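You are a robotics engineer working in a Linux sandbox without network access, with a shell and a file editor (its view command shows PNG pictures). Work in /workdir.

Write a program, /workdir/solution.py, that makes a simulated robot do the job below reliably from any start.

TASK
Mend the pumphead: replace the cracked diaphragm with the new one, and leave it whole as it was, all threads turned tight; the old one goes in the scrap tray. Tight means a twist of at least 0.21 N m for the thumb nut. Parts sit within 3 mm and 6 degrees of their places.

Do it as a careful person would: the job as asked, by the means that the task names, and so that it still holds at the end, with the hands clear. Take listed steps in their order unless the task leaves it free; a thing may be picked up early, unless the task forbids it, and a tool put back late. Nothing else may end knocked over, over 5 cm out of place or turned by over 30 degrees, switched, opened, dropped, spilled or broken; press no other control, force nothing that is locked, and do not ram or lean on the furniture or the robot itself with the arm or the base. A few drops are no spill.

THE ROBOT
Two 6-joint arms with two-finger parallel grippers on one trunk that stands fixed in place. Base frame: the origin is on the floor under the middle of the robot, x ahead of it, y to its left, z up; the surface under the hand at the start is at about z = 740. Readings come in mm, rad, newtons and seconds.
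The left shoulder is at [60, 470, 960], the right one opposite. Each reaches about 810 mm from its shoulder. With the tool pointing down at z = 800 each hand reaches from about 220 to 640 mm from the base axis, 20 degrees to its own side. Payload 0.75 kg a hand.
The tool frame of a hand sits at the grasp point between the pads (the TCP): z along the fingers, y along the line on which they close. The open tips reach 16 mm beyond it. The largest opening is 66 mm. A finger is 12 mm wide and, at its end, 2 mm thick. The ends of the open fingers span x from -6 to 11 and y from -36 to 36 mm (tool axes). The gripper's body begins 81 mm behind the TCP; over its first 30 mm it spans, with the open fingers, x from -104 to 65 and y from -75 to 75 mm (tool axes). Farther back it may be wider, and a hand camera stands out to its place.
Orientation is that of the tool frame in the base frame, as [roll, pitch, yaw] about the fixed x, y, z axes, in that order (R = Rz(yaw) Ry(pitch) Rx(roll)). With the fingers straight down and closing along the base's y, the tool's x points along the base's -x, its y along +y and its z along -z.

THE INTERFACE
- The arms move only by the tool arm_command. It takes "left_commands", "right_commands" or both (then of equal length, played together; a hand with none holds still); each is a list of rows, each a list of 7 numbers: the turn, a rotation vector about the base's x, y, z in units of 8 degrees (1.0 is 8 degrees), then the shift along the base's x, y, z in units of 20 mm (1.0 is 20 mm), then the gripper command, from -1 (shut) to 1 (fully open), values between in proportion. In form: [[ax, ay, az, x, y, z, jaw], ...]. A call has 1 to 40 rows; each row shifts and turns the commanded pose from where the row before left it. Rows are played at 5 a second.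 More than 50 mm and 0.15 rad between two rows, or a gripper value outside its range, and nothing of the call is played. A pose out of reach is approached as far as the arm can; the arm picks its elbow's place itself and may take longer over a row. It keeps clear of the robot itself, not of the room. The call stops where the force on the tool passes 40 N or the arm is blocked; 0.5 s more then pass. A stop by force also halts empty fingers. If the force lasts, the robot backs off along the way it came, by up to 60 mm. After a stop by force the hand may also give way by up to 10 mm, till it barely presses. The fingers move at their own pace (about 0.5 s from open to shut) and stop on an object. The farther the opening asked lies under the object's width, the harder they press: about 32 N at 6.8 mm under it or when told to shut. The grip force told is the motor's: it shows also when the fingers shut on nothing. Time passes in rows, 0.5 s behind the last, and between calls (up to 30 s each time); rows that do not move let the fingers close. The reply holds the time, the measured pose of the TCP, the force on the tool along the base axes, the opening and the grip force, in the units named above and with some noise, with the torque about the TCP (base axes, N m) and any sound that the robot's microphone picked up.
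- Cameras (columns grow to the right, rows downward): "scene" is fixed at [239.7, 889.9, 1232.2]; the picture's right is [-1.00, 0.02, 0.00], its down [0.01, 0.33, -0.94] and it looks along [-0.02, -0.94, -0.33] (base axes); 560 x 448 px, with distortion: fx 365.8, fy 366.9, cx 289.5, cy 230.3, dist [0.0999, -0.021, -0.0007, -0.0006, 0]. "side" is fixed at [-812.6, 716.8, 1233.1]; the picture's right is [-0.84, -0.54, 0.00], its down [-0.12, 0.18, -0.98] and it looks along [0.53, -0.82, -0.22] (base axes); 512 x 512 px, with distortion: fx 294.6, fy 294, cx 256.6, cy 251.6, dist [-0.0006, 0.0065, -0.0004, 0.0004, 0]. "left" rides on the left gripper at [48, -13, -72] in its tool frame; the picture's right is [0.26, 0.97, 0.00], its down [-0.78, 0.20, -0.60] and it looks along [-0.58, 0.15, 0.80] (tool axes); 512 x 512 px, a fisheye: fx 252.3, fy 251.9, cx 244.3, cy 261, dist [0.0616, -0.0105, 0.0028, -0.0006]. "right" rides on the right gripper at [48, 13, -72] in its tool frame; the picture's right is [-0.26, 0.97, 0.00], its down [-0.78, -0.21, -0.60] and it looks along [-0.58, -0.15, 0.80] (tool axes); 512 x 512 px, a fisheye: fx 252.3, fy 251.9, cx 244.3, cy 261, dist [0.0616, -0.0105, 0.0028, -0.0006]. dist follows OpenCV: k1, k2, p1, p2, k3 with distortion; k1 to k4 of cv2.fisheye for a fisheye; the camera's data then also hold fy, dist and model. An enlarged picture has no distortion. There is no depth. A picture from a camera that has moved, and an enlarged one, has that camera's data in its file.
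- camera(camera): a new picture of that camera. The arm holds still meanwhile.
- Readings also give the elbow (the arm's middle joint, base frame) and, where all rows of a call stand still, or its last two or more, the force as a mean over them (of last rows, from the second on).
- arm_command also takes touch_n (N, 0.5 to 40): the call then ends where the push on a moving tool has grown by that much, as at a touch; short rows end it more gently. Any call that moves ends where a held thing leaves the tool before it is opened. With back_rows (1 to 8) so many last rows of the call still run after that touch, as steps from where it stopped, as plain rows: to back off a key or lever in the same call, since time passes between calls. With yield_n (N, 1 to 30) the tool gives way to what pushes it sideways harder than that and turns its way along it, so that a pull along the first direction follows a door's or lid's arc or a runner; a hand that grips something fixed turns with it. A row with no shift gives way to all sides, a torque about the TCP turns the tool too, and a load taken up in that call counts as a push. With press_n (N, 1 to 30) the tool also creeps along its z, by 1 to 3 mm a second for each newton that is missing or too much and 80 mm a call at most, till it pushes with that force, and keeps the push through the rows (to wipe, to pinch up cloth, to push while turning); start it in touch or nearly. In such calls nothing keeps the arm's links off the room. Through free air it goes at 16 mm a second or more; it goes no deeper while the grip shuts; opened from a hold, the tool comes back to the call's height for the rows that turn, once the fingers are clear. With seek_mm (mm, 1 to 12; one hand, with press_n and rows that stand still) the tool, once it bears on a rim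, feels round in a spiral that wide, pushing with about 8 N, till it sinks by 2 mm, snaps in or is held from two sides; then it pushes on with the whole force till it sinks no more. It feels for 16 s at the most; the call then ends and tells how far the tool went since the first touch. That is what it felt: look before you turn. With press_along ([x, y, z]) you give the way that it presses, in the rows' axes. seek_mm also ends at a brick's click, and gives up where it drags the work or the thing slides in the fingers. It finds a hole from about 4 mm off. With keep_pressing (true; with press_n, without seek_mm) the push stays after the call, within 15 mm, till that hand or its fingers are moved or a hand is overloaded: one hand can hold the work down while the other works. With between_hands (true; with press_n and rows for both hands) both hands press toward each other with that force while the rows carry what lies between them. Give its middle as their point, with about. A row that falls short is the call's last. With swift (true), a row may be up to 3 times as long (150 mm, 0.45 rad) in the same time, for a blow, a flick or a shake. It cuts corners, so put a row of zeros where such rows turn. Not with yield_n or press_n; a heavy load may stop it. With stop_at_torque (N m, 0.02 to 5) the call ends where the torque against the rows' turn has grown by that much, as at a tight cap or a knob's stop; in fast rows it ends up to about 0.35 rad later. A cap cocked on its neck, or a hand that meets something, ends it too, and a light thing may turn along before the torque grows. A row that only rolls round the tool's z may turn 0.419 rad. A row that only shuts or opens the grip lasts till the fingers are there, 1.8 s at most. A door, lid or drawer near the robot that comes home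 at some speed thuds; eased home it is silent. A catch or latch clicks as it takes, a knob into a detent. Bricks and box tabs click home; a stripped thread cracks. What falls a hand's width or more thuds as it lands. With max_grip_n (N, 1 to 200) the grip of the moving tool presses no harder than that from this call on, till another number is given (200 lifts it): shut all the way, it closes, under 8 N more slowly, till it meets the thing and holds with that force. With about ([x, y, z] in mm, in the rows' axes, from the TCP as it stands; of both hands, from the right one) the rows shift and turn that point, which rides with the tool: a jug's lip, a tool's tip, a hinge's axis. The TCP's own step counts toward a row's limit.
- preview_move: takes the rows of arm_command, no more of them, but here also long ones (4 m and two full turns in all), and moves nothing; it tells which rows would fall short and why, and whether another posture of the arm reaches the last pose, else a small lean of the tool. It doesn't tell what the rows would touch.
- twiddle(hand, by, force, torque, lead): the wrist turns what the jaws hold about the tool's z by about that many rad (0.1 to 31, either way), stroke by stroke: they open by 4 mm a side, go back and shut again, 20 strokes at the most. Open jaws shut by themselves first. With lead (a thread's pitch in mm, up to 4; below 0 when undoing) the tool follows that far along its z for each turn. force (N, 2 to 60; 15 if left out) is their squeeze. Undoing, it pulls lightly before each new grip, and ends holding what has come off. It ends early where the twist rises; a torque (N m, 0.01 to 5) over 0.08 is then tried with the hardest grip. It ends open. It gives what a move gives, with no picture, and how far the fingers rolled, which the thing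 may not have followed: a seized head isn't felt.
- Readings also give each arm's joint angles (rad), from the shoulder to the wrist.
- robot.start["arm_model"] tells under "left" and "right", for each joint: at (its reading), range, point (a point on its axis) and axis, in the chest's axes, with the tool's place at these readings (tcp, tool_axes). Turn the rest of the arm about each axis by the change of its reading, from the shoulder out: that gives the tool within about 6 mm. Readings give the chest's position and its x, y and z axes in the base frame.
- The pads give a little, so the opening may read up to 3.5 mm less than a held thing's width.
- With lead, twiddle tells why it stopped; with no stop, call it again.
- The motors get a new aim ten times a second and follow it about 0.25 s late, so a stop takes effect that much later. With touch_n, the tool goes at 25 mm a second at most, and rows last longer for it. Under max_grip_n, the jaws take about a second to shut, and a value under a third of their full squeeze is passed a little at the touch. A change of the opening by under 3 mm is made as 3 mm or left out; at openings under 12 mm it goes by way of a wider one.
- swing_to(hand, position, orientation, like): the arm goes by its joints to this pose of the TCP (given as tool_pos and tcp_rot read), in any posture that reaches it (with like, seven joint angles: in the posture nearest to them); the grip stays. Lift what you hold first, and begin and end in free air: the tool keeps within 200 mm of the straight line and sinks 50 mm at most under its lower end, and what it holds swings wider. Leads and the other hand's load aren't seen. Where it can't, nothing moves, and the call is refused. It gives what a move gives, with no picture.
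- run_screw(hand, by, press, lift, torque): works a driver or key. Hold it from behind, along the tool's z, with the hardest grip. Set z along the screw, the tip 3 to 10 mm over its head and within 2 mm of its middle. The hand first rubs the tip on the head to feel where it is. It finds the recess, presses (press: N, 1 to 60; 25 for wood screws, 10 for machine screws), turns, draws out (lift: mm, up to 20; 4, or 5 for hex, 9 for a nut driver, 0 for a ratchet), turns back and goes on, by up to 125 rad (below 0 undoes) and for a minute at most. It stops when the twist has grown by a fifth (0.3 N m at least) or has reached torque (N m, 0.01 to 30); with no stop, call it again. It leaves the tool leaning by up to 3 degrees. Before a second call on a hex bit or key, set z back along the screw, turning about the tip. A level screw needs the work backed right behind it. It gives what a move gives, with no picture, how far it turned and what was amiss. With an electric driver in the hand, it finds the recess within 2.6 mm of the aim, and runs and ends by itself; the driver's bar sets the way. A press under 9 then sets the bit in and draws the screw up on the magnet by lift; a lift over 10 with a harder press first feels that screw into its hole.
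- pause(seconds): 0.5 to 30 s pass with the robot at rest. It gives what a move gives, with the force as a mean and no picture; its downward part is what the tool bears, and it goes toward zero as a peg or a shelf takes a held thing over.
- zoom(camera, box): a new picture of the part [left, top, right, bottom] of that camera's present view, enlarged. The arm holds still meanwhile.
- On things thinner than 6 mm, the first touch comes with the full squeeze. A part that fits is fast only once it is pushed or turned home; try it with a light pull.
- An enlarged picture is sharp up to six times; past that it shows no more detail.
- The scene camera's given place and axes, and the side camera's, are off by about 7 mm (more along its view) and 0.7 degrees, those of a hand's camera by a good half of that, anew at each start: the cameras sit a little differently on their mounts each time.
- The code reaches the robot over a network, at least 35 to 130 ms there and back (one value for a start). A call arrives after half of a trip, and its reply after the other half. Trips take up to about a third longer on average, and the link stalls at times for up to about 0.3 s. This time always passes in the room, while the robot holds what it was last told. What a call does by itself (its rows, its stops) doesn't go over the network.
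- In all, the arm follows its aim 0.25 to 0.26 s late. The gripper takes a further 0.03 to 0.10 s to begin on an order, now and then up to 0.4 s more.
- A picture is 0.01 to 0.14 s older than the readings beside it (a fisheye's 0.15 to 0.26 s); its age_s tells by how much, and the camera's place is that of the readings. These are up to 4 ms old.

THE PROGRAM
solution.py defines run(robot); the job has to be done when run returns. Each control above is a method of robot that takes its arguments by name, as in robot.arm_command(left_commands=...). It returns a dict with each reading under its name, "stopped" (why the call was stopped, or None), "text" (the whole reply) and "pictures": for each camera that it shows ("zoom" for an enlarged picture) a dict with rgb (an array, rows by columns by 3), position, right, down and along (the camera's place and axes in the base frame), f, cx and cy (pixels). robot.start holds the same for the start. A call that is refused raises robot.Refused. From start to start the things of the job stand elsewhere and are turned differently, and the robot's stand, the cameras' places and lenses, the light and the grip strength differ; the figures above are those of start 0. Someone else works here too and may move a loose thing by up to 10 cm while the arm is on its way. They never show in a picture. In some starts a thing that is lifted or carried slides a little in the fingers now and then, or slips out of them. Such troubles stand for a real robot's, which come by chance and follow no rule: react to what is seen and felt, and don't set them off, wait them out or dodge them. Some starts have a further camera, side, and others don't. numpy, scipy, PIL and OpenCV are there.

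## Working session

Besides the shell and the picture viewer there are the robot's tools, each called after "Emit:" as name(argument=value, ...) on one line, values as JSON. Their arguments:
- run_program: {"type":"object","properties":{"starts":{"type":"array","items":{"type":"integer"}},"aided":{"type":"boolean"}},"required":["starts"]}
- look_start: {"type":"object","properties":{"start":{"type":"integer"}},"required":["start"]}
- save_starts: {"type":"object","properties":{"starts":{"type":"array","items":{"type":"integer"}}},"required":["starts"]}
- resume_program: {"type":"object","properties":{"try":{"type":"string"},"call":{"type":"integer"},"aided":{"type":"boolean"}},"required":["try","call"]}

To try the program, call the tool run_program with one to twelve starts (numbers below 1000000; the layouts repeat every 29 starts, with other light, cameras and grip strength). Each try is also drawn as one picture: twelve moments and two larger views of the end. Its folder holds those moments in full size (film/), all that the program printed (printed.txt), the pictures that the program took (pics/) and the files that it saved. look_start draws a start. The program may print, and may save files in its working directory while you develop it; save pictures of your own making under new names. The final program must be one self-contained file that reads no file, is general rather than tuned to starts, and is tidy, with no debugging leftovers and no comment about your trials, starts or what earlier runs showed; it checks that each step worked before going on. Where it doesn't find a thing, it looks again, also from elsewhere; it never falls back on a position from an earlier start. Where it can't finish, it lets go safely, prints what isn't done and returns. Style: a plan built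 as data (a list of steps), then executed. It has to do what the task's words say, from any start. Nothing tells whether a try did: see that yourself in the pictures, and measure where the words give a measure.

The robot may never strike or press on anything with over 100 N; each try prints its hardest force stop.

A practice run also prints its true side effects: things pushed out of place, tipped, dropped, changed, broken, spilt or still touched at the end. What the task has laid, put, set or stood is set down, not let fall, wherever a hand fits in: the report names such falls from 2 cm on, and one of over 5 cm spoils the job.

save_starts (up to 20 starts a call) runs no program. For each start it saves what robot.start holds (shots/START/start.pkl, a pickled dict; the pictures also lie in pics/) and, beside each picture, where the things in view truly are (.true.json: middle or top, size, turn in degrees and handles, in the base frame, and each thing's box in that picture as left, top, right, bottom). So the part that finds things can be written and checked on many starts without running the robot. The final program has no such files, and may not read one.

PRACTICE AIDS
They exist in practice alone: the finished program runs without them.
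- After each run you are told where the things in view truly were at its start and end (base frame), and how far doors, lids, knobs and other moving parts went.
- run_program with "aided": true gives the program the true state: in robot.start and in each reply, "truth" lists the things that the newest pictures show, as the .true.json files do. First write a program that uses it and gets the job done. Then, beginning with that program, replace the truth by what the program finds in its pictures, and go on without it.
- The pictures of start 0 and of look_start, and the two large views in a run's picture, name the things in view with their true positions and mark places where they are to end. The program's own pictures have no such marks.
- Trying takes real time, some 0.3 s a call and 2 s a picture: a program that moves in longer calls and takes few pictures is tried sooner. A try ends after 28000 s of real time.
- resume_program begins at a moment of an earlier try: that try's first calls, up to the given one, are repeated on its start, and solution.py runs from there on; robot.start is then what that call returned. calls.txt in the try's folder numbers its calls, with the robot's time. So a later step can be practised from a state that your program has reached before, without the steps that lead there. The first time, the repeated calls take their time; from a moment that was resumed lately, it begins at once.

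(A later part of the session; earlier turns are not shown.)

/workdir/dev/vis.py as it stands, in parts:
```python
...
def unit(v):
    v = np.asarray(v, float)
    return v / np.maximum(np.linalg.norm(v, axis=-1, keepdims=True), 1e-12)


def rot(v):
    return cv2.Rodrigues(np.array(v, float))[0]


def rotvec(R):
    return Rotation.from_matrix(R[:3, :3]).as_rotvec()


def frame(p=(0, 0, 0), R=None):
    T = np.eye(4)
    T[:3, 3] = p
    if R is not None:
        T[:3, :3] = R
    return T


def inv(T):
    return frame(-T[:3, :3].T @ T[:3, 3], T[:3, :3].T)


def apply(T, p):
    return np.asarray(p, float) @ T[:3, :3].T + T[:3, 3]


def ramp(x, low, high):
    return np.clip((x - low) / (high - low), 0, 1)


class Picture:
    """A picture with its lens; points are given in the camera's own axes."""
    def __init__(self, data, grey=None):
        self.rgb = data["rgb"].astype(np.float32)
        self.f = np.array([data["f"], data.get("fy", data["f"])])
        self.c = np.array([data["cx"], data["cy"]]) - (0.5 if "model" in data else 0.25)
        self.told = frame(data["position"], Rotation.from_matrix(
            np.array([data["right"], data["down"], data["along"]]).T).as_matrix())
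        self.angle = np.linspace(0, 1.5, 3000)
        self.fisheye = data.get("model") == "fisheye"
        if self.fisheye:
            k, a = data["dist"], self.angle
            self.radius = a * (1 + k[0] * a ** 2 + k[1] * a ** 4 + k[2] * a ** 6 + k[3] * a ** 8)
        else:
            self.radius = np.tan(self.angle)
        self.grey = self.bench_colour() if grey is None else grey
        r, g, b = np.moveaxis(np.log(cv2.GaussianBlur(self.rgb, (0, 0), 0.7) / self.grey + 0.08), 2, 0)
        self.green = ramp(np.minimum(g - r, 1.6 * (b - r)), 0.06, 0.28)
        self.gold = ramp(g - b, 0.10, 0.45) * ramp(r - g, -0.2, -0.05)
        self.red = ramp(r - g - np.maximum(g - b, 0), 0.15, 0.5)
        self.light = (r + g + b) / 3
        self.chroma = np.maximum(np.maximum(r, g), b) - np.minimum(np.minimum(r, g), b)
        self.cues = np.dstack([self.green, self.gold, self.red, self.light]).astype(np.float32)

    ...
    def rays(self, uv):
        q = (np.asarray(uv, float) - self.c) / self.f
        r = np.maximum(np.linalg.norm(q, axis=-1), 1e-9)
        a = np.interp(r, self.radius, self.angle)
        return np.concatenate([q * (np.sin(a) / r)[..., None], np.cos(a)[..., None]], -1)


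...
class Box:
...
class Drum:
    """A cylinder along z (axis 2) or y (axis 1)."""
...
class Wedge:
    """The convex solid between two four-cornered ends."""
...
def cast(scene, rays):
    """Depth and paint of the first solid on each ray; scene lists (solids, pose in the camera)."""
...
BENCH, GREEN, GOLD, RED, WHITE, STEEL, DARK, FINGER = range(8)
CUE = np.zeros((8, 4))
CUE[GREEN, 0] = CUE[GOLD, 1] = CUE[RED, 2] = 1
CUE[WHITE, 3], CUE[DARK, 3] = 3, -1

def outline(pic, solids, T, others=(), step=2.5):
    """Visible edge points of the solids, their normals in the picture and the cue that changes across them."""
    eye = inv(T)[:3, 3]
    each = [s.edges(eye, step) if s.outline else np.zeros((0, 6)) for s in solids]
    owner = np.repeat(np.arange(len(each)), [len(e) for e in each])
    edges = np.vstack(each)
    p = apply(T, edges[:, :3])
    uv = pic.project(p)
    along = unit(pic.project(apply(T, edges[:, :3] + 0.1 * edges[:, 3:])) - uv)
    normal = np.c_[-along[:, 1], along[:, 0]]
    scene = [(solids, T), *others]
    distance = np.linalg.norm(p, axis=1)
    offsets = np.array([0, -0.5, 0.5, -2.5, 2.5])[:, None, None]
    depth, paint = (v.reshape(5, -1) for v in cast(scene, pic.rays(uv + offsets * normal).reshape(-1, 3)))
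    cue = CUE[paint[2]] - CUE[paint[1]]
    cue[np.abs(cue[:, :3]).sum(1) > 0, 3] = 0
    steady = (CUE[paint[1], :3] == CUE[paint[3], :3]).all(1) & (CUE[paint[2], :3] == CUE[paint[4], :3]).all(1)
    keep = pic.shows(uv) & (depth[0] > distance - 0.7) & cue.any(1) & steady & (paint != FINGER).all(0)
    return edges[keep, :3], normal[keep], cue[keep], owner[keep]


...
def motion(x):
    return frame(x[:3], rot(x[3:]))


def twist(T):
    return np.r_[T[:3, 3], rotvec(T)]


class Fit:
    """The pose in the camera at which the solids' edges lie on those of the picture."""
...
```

View /tmp/m.png

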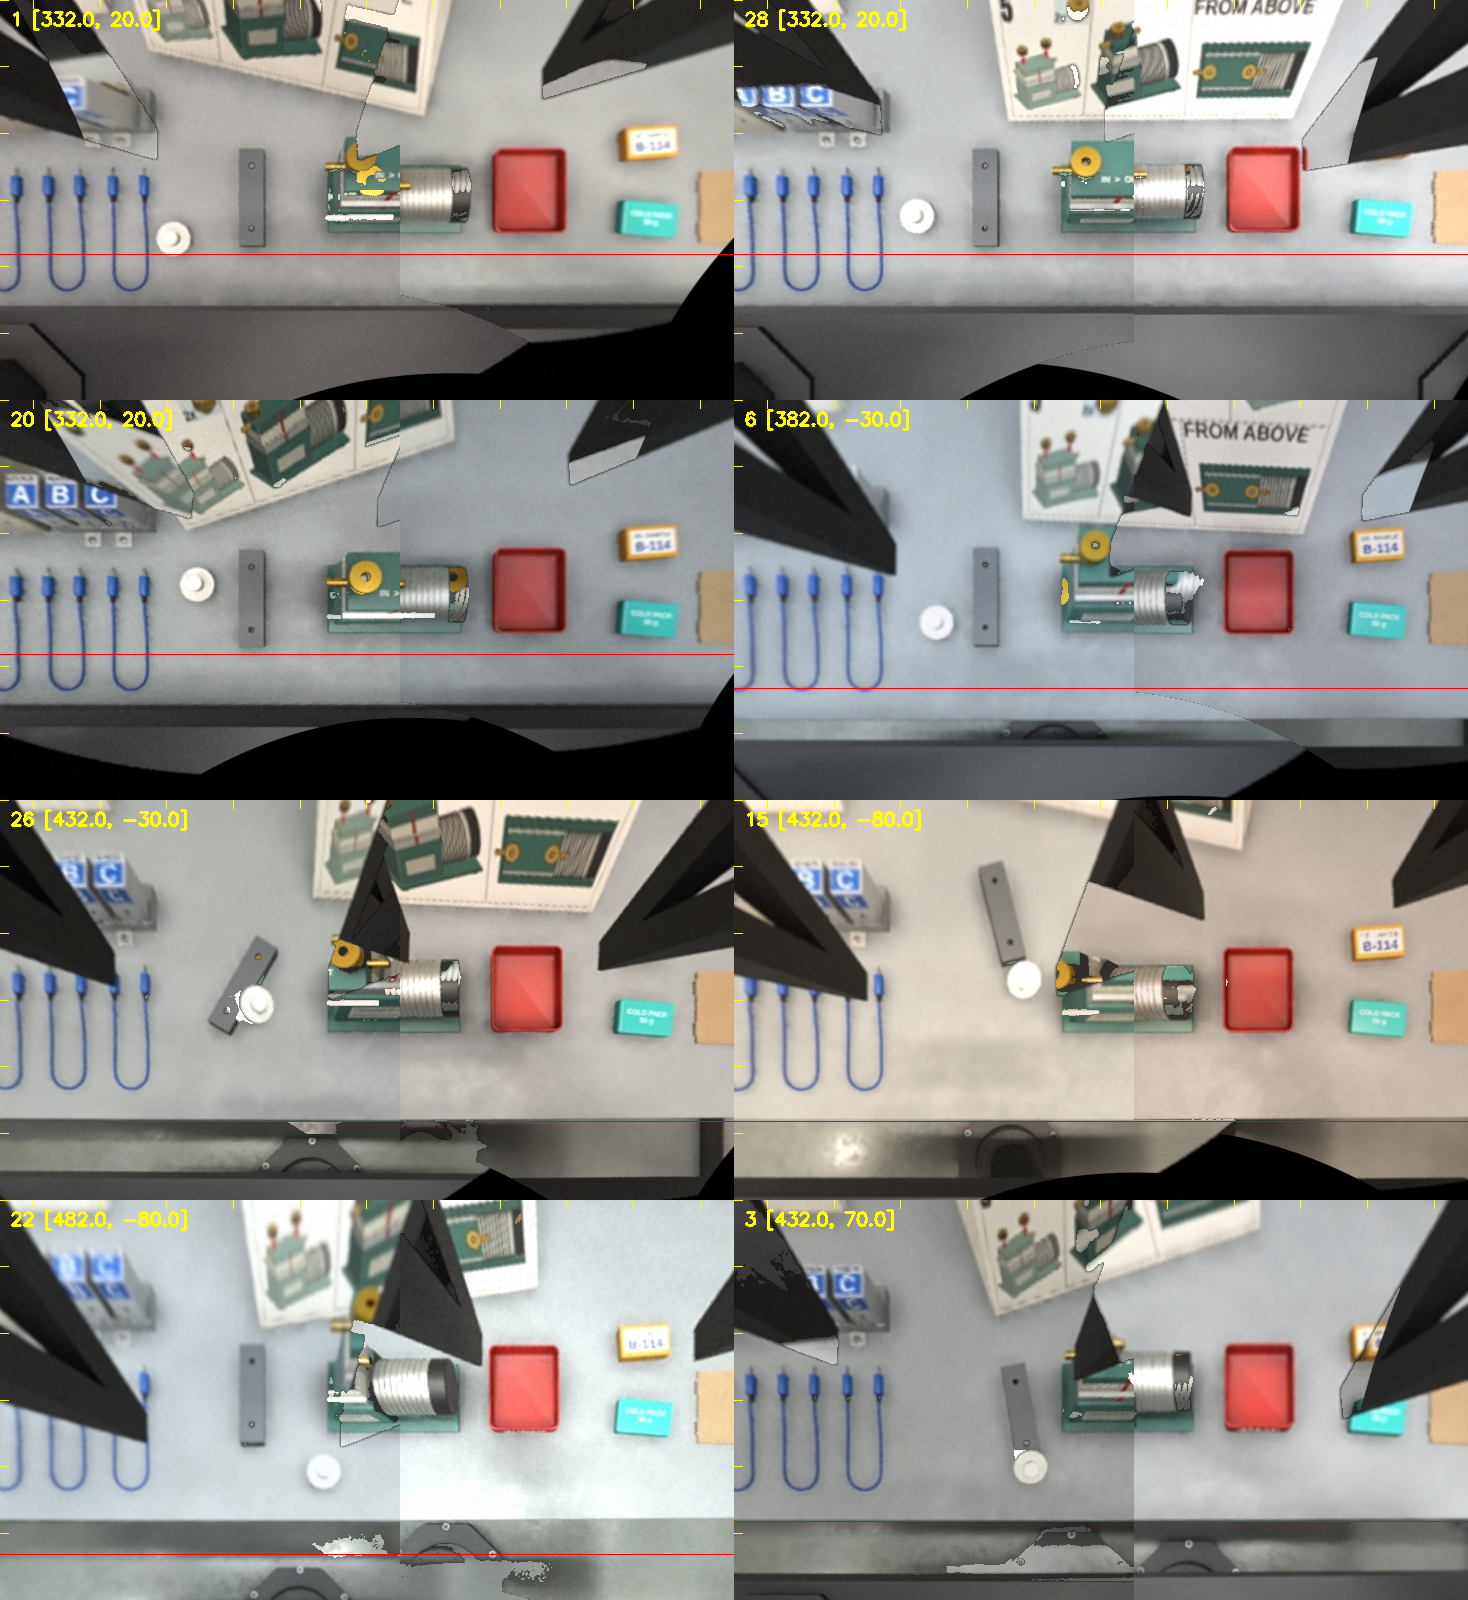

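```bash
cd /workdir/dev; python3 - <<'E'
s=open('vis.py').read()
s=s.replace('''        self.cues = np.dstack([self.green, self.gold, self.red, self.light]).astype(np.float32)''','''        dark = ramp(-self.light, 0.35, 0.8)
        self.cues = np.dstack([self.green, self.gold, self.red, self.light, dark]).astype(np.float32)''')
s=s.replace("CUE = np.zeros((8, 4))","CUE = np.zeros((8, 5))").replace("CUE[WHITE, 3], CUE[DARK, 3] = 3, -1","CUE[WHITE, 3], CUE[DARK, 4] = 3, 1").replace("sum(1) > 0, 3] = 0","sum(1) > 0, 3:] = 0")
open('vis.py','w').write(s)
E
cat > model2.py <<'E'


# ---------------------------------------------------------------- the things

STUDS = (39, -39)
PUMP = [Box(GREEN, (-50, 50), (-140, 60), (6, 10)), Box(GREEN, (-37.8, 37.8), (-51.8, 51.8), (10, 76.6)),
        Box(STEEL, (-34, 34), (-52, 52), (78, 94)), Box(STEEL, (-38.2, -38), (-35.5, 35.5), (26.2, 56.6)),
        Box(RED, (-34.2, -34), (-3, 3), (78.7, 93.2)), Drum(STEEL, (0, 48), 37, (-134, -52), 1, outline=False),
        *[Drum(STEEL, (0, y), 4, (94, 139)) for y in STUDS]]
PLATE = [Box(WHITE, (-28, 28), (-52, 52), (0, 20)), Box(RED, (-28.2, -28), (-3, 3), (0.5, 19.5))]
COVER = [Box(GREEN, (-28, 28), (-52, 52), (0.3, 16)), Box(RED, (-28.2, -28), (-3, 3), (0.5, 15.5)),
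         Drum(GOLD, (0, 8), 4.3, (52, 72), 1), Drum(GOLD, (0, 8), 4.3, (-72, -52), 1)]
NUT = [Drum(GOLD, (0, 0), 14.6, (6.2, 17)), Drum(GOLD, (0, 0), 9, (0, 6.2))]


def fingers(opening, paint=FINGER):
    """The hand as its camera sees it, in the tool's frame."""
    top = -40 if paint == DARK else -60
    tip = np.array([[-1.1, 0.05, 16], [8.8, 0.05, 16], [8.8, 1.8, 16], [-1.1, 1.8, 16]])
    flare = np.array([[-19.4, 5.3, -56], [11.3, 5.3, -56], [11.3, 24.2, -56], [-19.4, 24.2, -56]]) / 56
    corners = np.vstack([tip, tip + (16 - top) * flare]) + [0, opening / 2, 0]
    solids = [Box(FINGER, (-104, 30), (-75, 75), (-111, -75))]
    for side in (-1, 1):
        span = sorted(side * (opening / 2 + np.array([3, 28])))
        solids += [Wedge(paint, corners * [1, side, 1]), Drum(FINGER, (19, -52), 12.5, span, 1)]
    return solids
E
cat > arm.py <<'E'


# ---------------------------------------------------------------- the arms

UP = np.array([0.0, 0.0, 1.0])
JOINTS = [0, 1, 3, 4, 5, 6]
STRETCH = 600.0
PLAY = np.array([2.0, 13.0, 10.0, 2.0, 4.5, 3.0]) * 1e-3
ERROR_SPREAD = np.r_[300, 300, 5, np.radians([0.5, 0.5, 90]),
                     np.radians([0.1, 1, 1, 3, 2.5, 2]), 0, 4e-3, 5e-3, 8e-3, 8e-3, 0,
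                     3, 3, 4, np.radians([0.3, 0.3, 0.3])]


class Trouble(Exception):
    """A step did not come out as it should."""


def turn_between(a, b, axis):
    return np.arctan2(np.cross(a, b) @ axis, a @ b - (a @ axis) * (b @ axis))


class Arm:
    """One arm with its hand and camera. Its poses are true ones, in the pump's frame."""

    def __init__(self, robot, side):
        self.robot, self.side = robot, side
        model = robot.start["arm_model"][side]
        chest = np.array(robot.start["chest position"])
        self.zero = np.array(model["at"])[JOINTS]
        self.limits = np.array(model["range"])[JOINTS]
        self.pivots = np.array(model["point"])[JOINTS] + chest
        self.axes = unit(np.array(model["axis"])[JOINTS])
        self.tool = frame(model["tcp"] + chest, rot(rotvec(np.array(model["tool_axes"]).T)))
        self.hand_length = np.linalg.norm(self.tool[:3, 3] - self.pivots[4])
        self.read(robot.start)
        self.aim = self.chain(self.q)[0]
        self.slack = np.zeros(6)
        self.jaw = 1.0
        self.told_mount = inv(self.aim) @ Picture(robot.start["pictures"][side]).told
        self.stand = np.eye(4)
        self.errors = np.zeros(len(ERROR_SPREAD))
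        self.pump_views, self.finger_views = [], []

    def read(self, reply):
        self.reply = reply
        told = frame(reply[f"{self.side}_tool_pos"],
                     Rotation.from_euler("xyz", reply[f"{self.side}_tcp_rot"]).as_matrix())
        self.q = self.unchain(told)
        self.opening = reply[f"{self.side}_grip_width"]
        self.squeeze = reply[f"{self.side}_finger_force"]
        return reply

    def chain(self, q):
        """The tool's pose and the joints' pivots and axes at these readings, in the base frame."""
        T, pivots, axes = np.eye(4), [], []
        for pivot, axis, angle in zip(self.pivots, self.axes, q - self.zero):
            pivots.append(apply(T, pivot))
            axes.append(T[:3, :3] @ axis)
            R = rot(axis * angle)
            T = T @ frame(pivot - R @ pivot, R)
        return T @ self.tool, np.array(pivots), np.array(axes)

    def unchain(self, T):
        """The readings at which the tool has this pose in the base frame, elbow up."""
        a, (_, shoulder, elbow, _, wrist, _) = self.axes, self.pivots
        move = T @ inv(self.tool)
        goal, upper, fore = apply(move, wrist) - shoulder, elbow - shoulder, wrist - elbow
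        cosine = (goal @ goal - upper @ upper - fore @ fore) / (2 * np.sqrt((upper @ upper) * (fore @ fore)))
        d = np.zeros(6)
        d[2] = np.arccos(np.clip(cosine, -1, 1)) - turn_between(upper, fore, a[2])
        d[0] = turn_between(wrist - shoulder, goal, a[0])
        d[1] = turn_between(upper + rot(a[2] * d[2]) @ fore, rot(-a[0] * d[0]) @ goal, a[1])
        rest = (rot(a[0] * d[0]) @ rot(a[1] * d[1]) @ rot(a[2] * d[2])).T @ move[:3, :3]
        bend = turn_between(a[3], a[5], a[4])
        d[4] = np.sign(bend) * np.arccos(np.clip(a[3] @ rest @ a[5], -1, 1)) - bend
        d[3] = turn_between(rot(a[4] * d[4]) @ a[5], rest @ a[5], a[3])
        d[5] = turn_between(a[4], (rot(a[3] * d[3]) @ rot(a[4] * d[4])).T @ rest @ a[4], a[5])
        return (self.zero + d + np.pi) % (2 * np.pi) - np.pi

    @property
    def base(self):
        return motion(self.errors[:6]) @ self.stand

    @property
    def mount(self):
        return motion(self.errors[18:]) @ self.told_mount

    @property
    def shoulder(self):
        return apply(self.base, self.pivots[1])

    @property
    def pose(self):
        return self.place(self.q)

    def misreading(self, q):
        """How far the joints truly are from their readings: an offset, and a sag under the arm's weight."""
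        T, pivots, axes = self.chain(q)
        lumps = (np.array([pivots[1], pivots[2], pivots[4]]) + [pivots[2], pivots[4], T[:3, 3]]) / 2
        levers = np.array([(lumps[first:] - pivot).sum(0) for first, pivot in zip((0, 0, 1, 2, 2, 2), pivots)])
        load = 0.008 * (levers[:, 0] * axes[:, 1] - levers[:, 1] * axes[:, 0])
        return self.errors[6:12] + self.errors[12:18] * load

    def place(self, q):
        return self.base @ self.chain(q + self.misreading(q))[0]

    def joints_for(self, T):
        true = self.unchain(inv(self.base) @ T)
        return true - self.misreading(true - self.misreading(true))

    def stretch(self, T):
        return np.linalg.norm(T[:3, 3] - self.hand_length * T[:3, 2] - self.shoulder)

    def reaches(self, T):
        if self.stretch(T) > STRETCH:
            return False
        q = self.joints_for(T)
        told = np.linalg.norm(self.chain(q)[1][4] - self.pivots[1])
        return told < STRETCH and (q > self.limits[:, 0] + 0.12).all() and (q < self.limits[:, 1] - 0.12).all()

    def upright(self, position, roll=0.0):
        """The pose with the fingers down at a place; at no roll, the camera is on the shoulder's side."""
        x = rot(UP * roll) @ unit((self.shoulder - position) * [1, 1, 0])
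        return frame(position, np.array([x, np.cross(-UP, x), -UP]).T)

    def leaned(self, T, limit=STRETCH - 8):
        """The pose, leaning toward the shoulder just as far as the arm's reach needs."""
        step = rot(unit(np.cross(UP, self.shoulder - T[:3, 3])) * np.radians(0.5))
        for _ in range(100):
            if self.stretch(T) < limit:
                break
            T = frame(T[:3, 3], step @ T[:3, :3])
        return T

    def calibrate(self):
        """Fit the arm's and the camera's errors to all sightings of the pump and of the fingers."""
        def misfit(x):
            self.errors = x * ERROR_SPREAD
            mount = self.mount
            return np.concatenate([x] + [w @ twist(self.place(q) @ mount @ T) for q, T, w in self.pump_views]
                                  + [w @ twist(mount @ T) for T, w in self.finger_views])

        misfit(least_squares(misfit, self.errors / ERROR_SPREAD, loss="soft_l1", f_scale=3, max_nfev=25).x)

    def picture(self):
        return Picture(self.robot.camera(camera=self.side)["pictures"][self.side])

    def play(self, rows, **options):
        rows = [[float(v) for v in (*row, self.jaw)] for row in rows]
        return self.read(self.robot.arm_command(**{f"{self.side}_commands": rows}, **options))

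    def rebase(self):
        """The robot has set its own aim: count on from where the arm stands."""
        self.aim, self.slack = self.chain(self.q)[0], np.zeros(6)

    def follow(self, path, gain=1.0, **options):
        """Go through joint readings, each joint's aim leading by the play that its friction leaves."""
        before, aim, rows = self.q, self.unchain(self.aim), []
        for q in path:
            step = q - before
            slack = self.slack + gain * (np.sign(step) - self.slack) * ramp(np.abs(step), 1e-4, 4e-4)
            aim = aim + step + (slack - self.slack) * PLAY
            T = self.chain(aim)[0]
            row = np.r_[rotvec(T @ inv(self.aim)) / np.radians(8), (T[:3, 3] - self.aim[:3, 3]) / 20]
            parts = int(max(np.linalg.norm(row[:3]), np.linalg.norm(row[3:]) / 2.4)) + 1
            rows += [row / parts] * parts
            before, self.slack, self.aim = q, slack, T
        rows.append(np.zeros(6))
        for first in range(0, len(rows), 40):
            reply = self.play(rows[first:first + 40], **options)
            if reply["stopped"] or "out of reach" in reply["text"]:
                self.rebase()
                return False
        return True

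    def path(self, goals, step):
        """Joint readings along straight lines through the goals; the wrist rolls within its range."""
        T, q, out = self.pose, self.q, []
        for goal in goals:
            end = self.joints_for(goal)
            count = int(max(np.linalg.norm(goal[:3, 3] - T[:3, 3]) / step, abs(end[5] - q[5]) / 0.13,
                            np.linalg.norm(goal[:3, 2] - T[:3, 2]) / 0.07)) + 1
            for t in np.linspace(0, 1, count + 1)[1:]:
                between = T + t * (goal - T)
                z = unit(between[:3, 2])
                x = unit(np.cross(T[:3, 1], z))
                joints = self.joints_for(frame(between[:3, 3], np.array([x, np.cross(z, x), z]).T))
                out.append(np.r_[joints[:5], q[5] + t * (end[5] - q[5])])
            T, q = goal, end
        return out

    def move(self, *goals, step=22.0, **options):
        return self.follow(self.path(goals, step), **options)

    def settle(self, goal, across=0.5, height=1.0, angle=0.6, tries=8):
        """Close in on a pose, each time with only those joints whose help outweighs their jerk."""
        weight = 1 / np.r_[across, across, height, np.radians([angle, angle, angle / 2])]
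        for _ in range(tries):
            T = self.pose
            error = weight * np.r_[goal[:3, 3] - T[:3, 3], rotvec(goal @ inv(T))]
            if np.linalg.norm(error[:2]) < 1 and np.abs(error).max() < 1:
                return True
            nudged = [self.place(self.q + d) for d in np.eye(6) * 1e-4]
            J = np.array([weight * np.r_[N[:3, 3] - T[:3, 3], rotvec(N @ inv(T))] for N in nudged]).T / 1e-4
            choices = []
            for used in list(itertools.product((0, 1), repeat=6))[1:]:
                A = J * used
                step = np.linalg.solve(A.T @ A + 100 * np.eye(6), A.T @ error)
                jerk = (0.6e-3 + 0.1 * PLAY * np.abs(np.sign(step) - self.slack)) * np.linalg.norm(A, axis=0)
                choices.append((np.sum((A @ step - error) ** 2) + jerk @ jerk, step))
            step, before = min(choices, key=lambda c: c[0])[1], self.q
            if not self.follow([before + step], gain=0.7):
                break
            self.slack = np.where((self.q - before) * np.sign(step) > 1.5e-3, np.sign(step), self.slack)
        return False

    def grip(self, opening, **options):
        self.jaw = opening / 33 - 1
        return self.play(np.zeros((3, 6)), **options)
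E
cat > head.py <<'E'
import itertools
from scipy.optimize import least_squares
E
cat > log.py <<'E'
import numpy as np, pickle, cv2, time
class Log:
    def __init__(s,robot):
        s.r=robot; s.start=robot.start; s.Refused=robot.Refused; s.f=open('log.pkl','wb'); s.t=open('notes.txt','w'); s.n=0; s.truth=[]; s.put('start',{},robot.start)
        global LOG; LOG=s
    def put(s,name,kw,r):
        q=dict(r); q['pictures']={c:{**{k:v for k,v in p.items() if k!='rgb'},'png':cv2.imencode('.png',p['rgb'])[1]} for c,p in r.get('pictures',{}).items()}
        pickle.dump((s.n,name,kw,q),s.f); s.f.flush()
        if r.get('truth'): s.truth=r['truth']
        extra=[l for l in r['text'].split('\n') if not l.startswith(('left_','right_','chest','time')) and 'joints allow' not in l]
        if name not in('camera','zoom') and (extra or r['stopped']): note('  >>',name,{k:v for k,v in kw.items() if 'commands' not in k},r['stopped'],extra)
    def __getattr__(s,name):
        def f(**kw):
            r=getattr(s.r,name)(**kw); s.n+=1; s.put(name,kw,r); return r
        return f
LOG=None
np.set_printoptions(precision=2,suppress=True,linewidth=200)
def note(*a):
    if LOG: print(LOG.n,*[round(float(x),2) if isinstance(x,(float,np.floating)) else x for x in a],file=LOG.t,flush=True)
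def keep(name,obj):
    if LOG: pickle.dump((LOG.n,name,None,obj),LOG.f)
def truth(name):
    return [(t['centre'],t['yaw'],t['tilt']) for t in LOG.truth if name in t['name'] and 'centre' in t]
E
cat > e3.py <<'E'
import copy
def moved(solids,d):
    out=[]
    for s in solids:
        s=copy.copy(s); d=np.array(d,float)
        if isinstance(s,Box): s.lo=s.lo+d; s.hi=s.hi+d
        else: s.middle=s.middle+d[s.plane]; s.span=tuple(np.add(s.span,d[s.axis]))
        out.append(s)
    return out
WHOLE=PUMP+moved(PLATE,(0,0,94))+moved(COVER,(0,0,114))+moved(NUT,(0,39,130))+moved(NUT,(0,-39,130))
def coarse(pic,solids,T,others=(),far=60):
    g=np.dstack(np.meshgrid(np.arange(128),np.arange(128)))*4+1.5
    _,paint=cast([(solids,T)],pic.rays(g).reshape(-1,3)); paint=paint.reshape(128,128)
    n=far//4; sc=0
    for k,P,w in ((0,GREEN,1),(1,GOLD,3)):
        m=(paint==P).astype(np.float32); m=m-cv2.GaussianBlur(m,(0,0),5)
        o=cv2.copyMakeBorder(cv2.resize(pic.cues[...,k],(128,128),interpolation=cv2.INTER_AREA),n,n,n,n,cv2.BORDER_CONSTANT)
        sc=sc+w*cv2.matchTemplate(o,m,cv2.TM_CCORR)
    v,u=np.unravel_index(sc.argmax(),sc.shape); c=g[(paint==GREEN)|(paint==GOLD)].mean(0)
    a,b=pic.rays(c),pic.rays(c+4*(np.array([u,v])-n))
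    return frame(R=rot(np.cross(a,b)))@T
def white(F,floor,k=3):
    S=np.linalg.inv(F.information+np.eye(6)*1e-6)*k*k+np.diag(floor)**2
    return np.linalg.cholesky(np.linalg.inv(S)).T
D=np.r_[1,1,1,57.3,57.3,57.3]
def look(a,tag):
    P=a.picture(); keep('look',(tag,a.side,a.pose,a.mount,a.opening)); return P
def calib(a,O):
    a.stand=inv(O)
    for k,(d,side,h,roll) in enumerate(((150,0,250,0),(40,0,215,1.0),(40,0,215,-1.0),(130,90,200,0.5),(130,-90,200,-.5))):
        u=unit(a.shoulder*[1,1,0]); p=u*max(d,np.linalg.norm(a.shoulder[:2])-590)+np.cross(UP,u)*side+UP*h
        a.move(a.leaned(a.upright(p,roll),580)); a.grip(66); P=look(a,'calib')
        fs=[Fit(P,fingers(a.opening,DARK),inv(a.mount)@frame(o),(4,4,4,.3,.3,.3),reaches=(14,10,6,4,2),prior=inv(a.mount)) for o in ([(0,0,0)]+(list(np.r_[np.eye(3),-np.eye(3)]*5) if k==0 else []))]
        G=max(fs,key=lambda f:f.share)
        if G.share>.8: a.finger_views.append((G.pose,white(G,[.3]*3+[.001]*3)))
        oth=[(fingers(a.opening),G.pose)]
        F=Fit(P,WHOLE,coarse(P,WHOLE,inv(a.pose@a.mount)),(20,20,20,4,4,4) if k==0 else (6,6,6,1,1,1),oth)
        note('calib',a.side,G.share,F.share,twist(a.pose@a.mount@F.pose)*D)
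        a.pump_views.append((a.q,F.pose,white(F,[.5]*3+[.002]*3))); a.calibrate()
    note(a.errors[18:]*D,np.degrees(a.errors[6:12]))
def local(a,solids,tag):
    P=look(a,tag); F=Fit(P,solids,inv(a.pose@a.mount),(2,2,2,.3,.3,.3),[(fingers(a.opening),inv(a.mount))],reaches=(6,4,2.5,2)); T=a.pose@a.mount@F.pose
    note('local',tag,F.share,F.count,twist(T)*D); return T
def up(T,h): return frame(UP*h)@T
def st(a,T,**k):
    n=LOG.n; e0=T[:3,3]-a.pose[:3,3]; ok=a.settle(T,**k); note('settle',ok,LOG.n-n,e0,T[:3,3]-a.pose[:3,3],np.degrees(rotvec(T@inv(a.pose))))
def run(robot):
    robot=Log(robot); L,R=Arm(robot,'left'),Arm(robot,'right')
    C=truth('head cover')[0][0]; O=frame([C[0],C[1],740])
    R.move(R.upright([330,-420,1000])); a=L; calib(a,O)
    solids=list(WHOLE); 
    for y,spot in ((-39,(-115,190)),(39,(-115,260))):
        a.grip(44); G=a.upright([0,y,149]); a.move(up(G,45)); a.move(up(G,22),step=8); G=local(a,solids,'nut')@G
        st(a,up(G,20)); a.move(G,step=5); st(a,G); local(a,solids,'nut at'); 
        for k in range(5):
            a.read(robot.twiddle(hand=a.side,by=-15,force=25,lead=-1.25)); a.rebase(); look(a,'twiddled'); note(a.pose[:3,3],a.pose[:3,2],a.q[5],a.opening,a.squeeze,a.reply['time'],truth('nut'))
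            if a.squeeze>3: break
        a.grip(0); a.move(up(a.pose,15),step=3); look(a,'nut up'); a.move(up(a.pose,30),step=8); note(a.opening,a.squeeze,truth('nut')); solids=solids[:-2]
        G=a.upright([*spot,19]); a.move(up(G,180),up(G,20)); st(a,up(G,10),across=1); look(a,'nut over bench'); a.move(G,step=3); st(a,G,across=1); a.grip(44); a.move(up(G,25),step=8); look(a,'nut parked'); note(truth('nut'),apply(O,G[:3,3])); a.move(up(G,180))
    Rg=np.array([[0,1,0],[1,0,0],[0,0,-1.]]).T
    for name,z,spot,n in (('cover',114,(-120,20),4),('plate',94,(90,130),2)):
        a.grip(66); G=frame([0,-3,z+19],Rg); a.move(up(G,70)); a.move(up(G,30),step=8); G=local(a,solids,name)@G
        st(a,up(G,22)); a.move(G,step=5); st(a,G); local(a,solids,name+' at'); a.grip(0); note(a.opening,a.squeeze); look(a,name+' gripped')
        a.move(up(G,145-z),step=3); look(a,name+' up'); note(a.opening,a.pose[:3,3],truth(name)); a.move(up(G,175-z),step=5); look(a,name+' high'); solids=solids[:-n]
        G=frame([*spot,19],Rg); a.move(up(G,175),up(G,30)); st(a,up(G,10),across=1); look(a,name+' over bench'); a.move(G,step=3); st(a,G,across=1); a.grip(66); a.move(up(G,35),step=8); look(a,name+' parked'); note(truth(name),apply(O,G[:3,3])); a.move(up(G,180))
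    for p in ([0,60,190],[0,0,170],[0,0,135]):
        a.move(frame(p,Rg)); local(a,solids,'open'); robot.zoom(camera='left',box=[150,100,350,300])
    note([t for t in LOG.truth if 'diaph' in t['name']])
    G=frame([0,0,113],Rg); a.grip(34); a.move(G,step=4); st(a,G); look(a,'dia at'); a.grip(0); note(a.opening,a.squeeze); a.move(up(G,20),step=3); look(a,'dia up'); note(a.opening,a.pose[:3,3],truth('diaph'))
    a.move(up(G,70)); look(a,'dia high'); robot.zoom(camera='left',box=[150,60,350,260])
E
cat log.py head.py vis.py model2.py arm.py e3.py > ../solution.py
cat > t13.py <<'E'
import sys; sys.path.insert(0,'..')
from solution import *
class R: start=pickle.load(open('../shots/2/start.pkl','rb'))
for h in ('left','right'):
    a=Arm(R,h); print(a.q-a.zero); q=a.q+[.3,.1,-.2,.3,.2,-2]; print(np.abs(a.unchain(a.chain(q)[0])-q).max())
    a.errors=np.random.randn(24)*ERROR_SPREAD; t=time.time(); print(np.abs(a.joints_for(a.place(q))-q).max(),time.time()-t)
E
python3 t13.py
```

```text
[ 0. -0.  0. -0. -0.  0.]
0.0005907276790761973
0.0005981623783197776 0.00089263916015625
[ 0.  0. -0. -0.  0. -0.]
0.00043123123467814217
0.0004491596349059934 0.0014698505401611328
```

Emit:
run_program(starts=[2], aided=true)

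```text
start 2: the program crashed; ended at 8 s after 4 calls; force stops 0; side effects: none; picture: runs/007_start2/film.png
truly, at the start (base frame, mm): new diaphragm middle [425.0, 283.0, 752.0], turned -121.0 degrees; valve plate middle [382.0, 20.0, 844.0], turned -90.0 degrees; head cover middle [382.0, 20.0, 862.0], turned -90.0 degrees; thumb nut middle [382.0, 59.0, 878.0], turned -90.0 degrees; thumb nut middle [382.0, -19.0, 878.0], turned -90.0 degrees; scrap tray top [392.0, -215.0, 744.0], turned 90.0 degrees; spare pump middle [382.0, -20.0, 810.0], turned -90.0 degrees; spares block middle [382.0, 190.0, 748.0], turned -90.0 degrees; scrap tray middle [392.0, -215.0, 752.0], turned -90.0 degrees; blue plug middle [403.0, 349.0, 746.0], turned 90.0 degrees; blue lead middle [309.0, 373.0, 743.0]; blue plug middle [403.0, 396.0, 746.0], turned 90.0 degrees; leaflet middle [670.0, -2.0, 873.0], turned -101.0 degrees; cold pack middle [352.0, -390.0, 748.0], turned -95.0 degrees; blue plug middle [403.0, 444.0, 746.0], turned 90.0 degrees; sample case middle [462.0, -390.0, 749.0], turned -86.0 degrees
truly, at the end (base frame, mm): new diaphragm middle [425.0, 283.0, 752.0], turned -121.0 degrees; valve plate middle [382.0, 20.0, 844.0], turned -90.0 degrees; head cover middle [382.0, 20.0, 862.0], turned -90.0 degrees; thumb nut middle [382.0, 59.0, 878.0], turned -90.0 degrees; thumb nut middle [382.0, -19.0, 878.0], turned -90.0 degrees; scrap tray top [392.0, -215.0, 744.0], turned 90.0 degrees; cold pack middle [352.0, -390.0, 748.0], turned -95.0 degrees; spares block middle [382.0, 190.0, 748.0], turned -90.0 degrees; spare pump middle [382.0, -20.0, 810.0], turned -90.0 degrees; brown mailer left inner wall middle [369.0, -506.0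, 741.0], turned to 0.0 degrees (shut 90.0, open 0.0); sample case middle [462.0, -390.0, 749.0], turned -86.0 degrees; brown mailer left wall top middle [369.0, -540.0, 741.0], turned to 0.0 degrees (shut 90.0, open 0.0); brown mailer left outer wall middle [369.0, -575.0, 741.0], turned to -0.0 degrees (shut 90.0, open 0.0); brown mailer left front ear middle [280.0, -584.0, 741.0], turned to -0.0 degrees (shut 90.0, open 0.0); brown mailer left back ear middle [459.0, -584.0, 741.0], turned to 0.0 degrees (shut 90.0, open 0.0); scrap tray middle [392.0, -215.0, 752.0], turned -90.0 degrees
truly, parts that move: brown mailer left inner wall turns from 90 (shut) to 0 (open) degrees: 0 at the start, 0 to 0 on the way, 0 at the end; brown mailer left wall top turns from 90 (shut) to 0 (open) degrees: 0 at the start, 0 to 0 on the way, 0 at the end; brown mailer left outer wall turns from 90 (shut) to 0 (open) degrees: -0 at the start, -0 to -0 on the way, -0 at the end; brown mailer left front ear turns from 90 (shut) to 0 (open) degrees: -0 at the start, -0 to -0 on the way, -0 at the end; brown mailer left back ear turns from 90 (shut) to 0 (open) degrees: 0 at the start, 0 to 0 on the way, 0 at the end
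solution.py:475: RuntimeWarning: invalid value encountered in divide
  misfit(least_squares(misfit, self.errors / ERROR_SPREAD, loss="soft_l1", f_scale=3, max_nfev=25).x)
Traceback (most recent call last):
  File "solution.py", line 601, in run
    R.move(R.upright([330,-420,1000])); a=L; calib(a,O)
                                             ~~~~~^^^^^
  File "solution.py", line 590, in calib
    a.pump_views.append((a.q,F.pose,white(F,[.5]*3+[.002]*3))); a.calibrate()
                                                                ~~~~~~~~~~~^^
  File "solution.py", line 475, in calibrate
    misfit(least_squares(misfit, self.errors / ERROR_SPREAD, loss="soft_l1", f_scale=3, max_nfev=25).x)
           ~~~~~~~~~~~~~^^^^^^^^^^^^^^^^^^^^^^^^^^^^^^^^^^^^^^^^^^^^^^^^^^^^^^^^^^^^^^^^^^^^^^^^^^^^
ValueError: Initial guess is outside of provided bounds
```

```bash
cd /workdir; cat $(find runs/007* -name notes.txt) | cut -c1-330
```

```text
4 calib left 0.96 0.87 [  5.67  14.77 -13.61   2.99  -0.74  -2.96]
```

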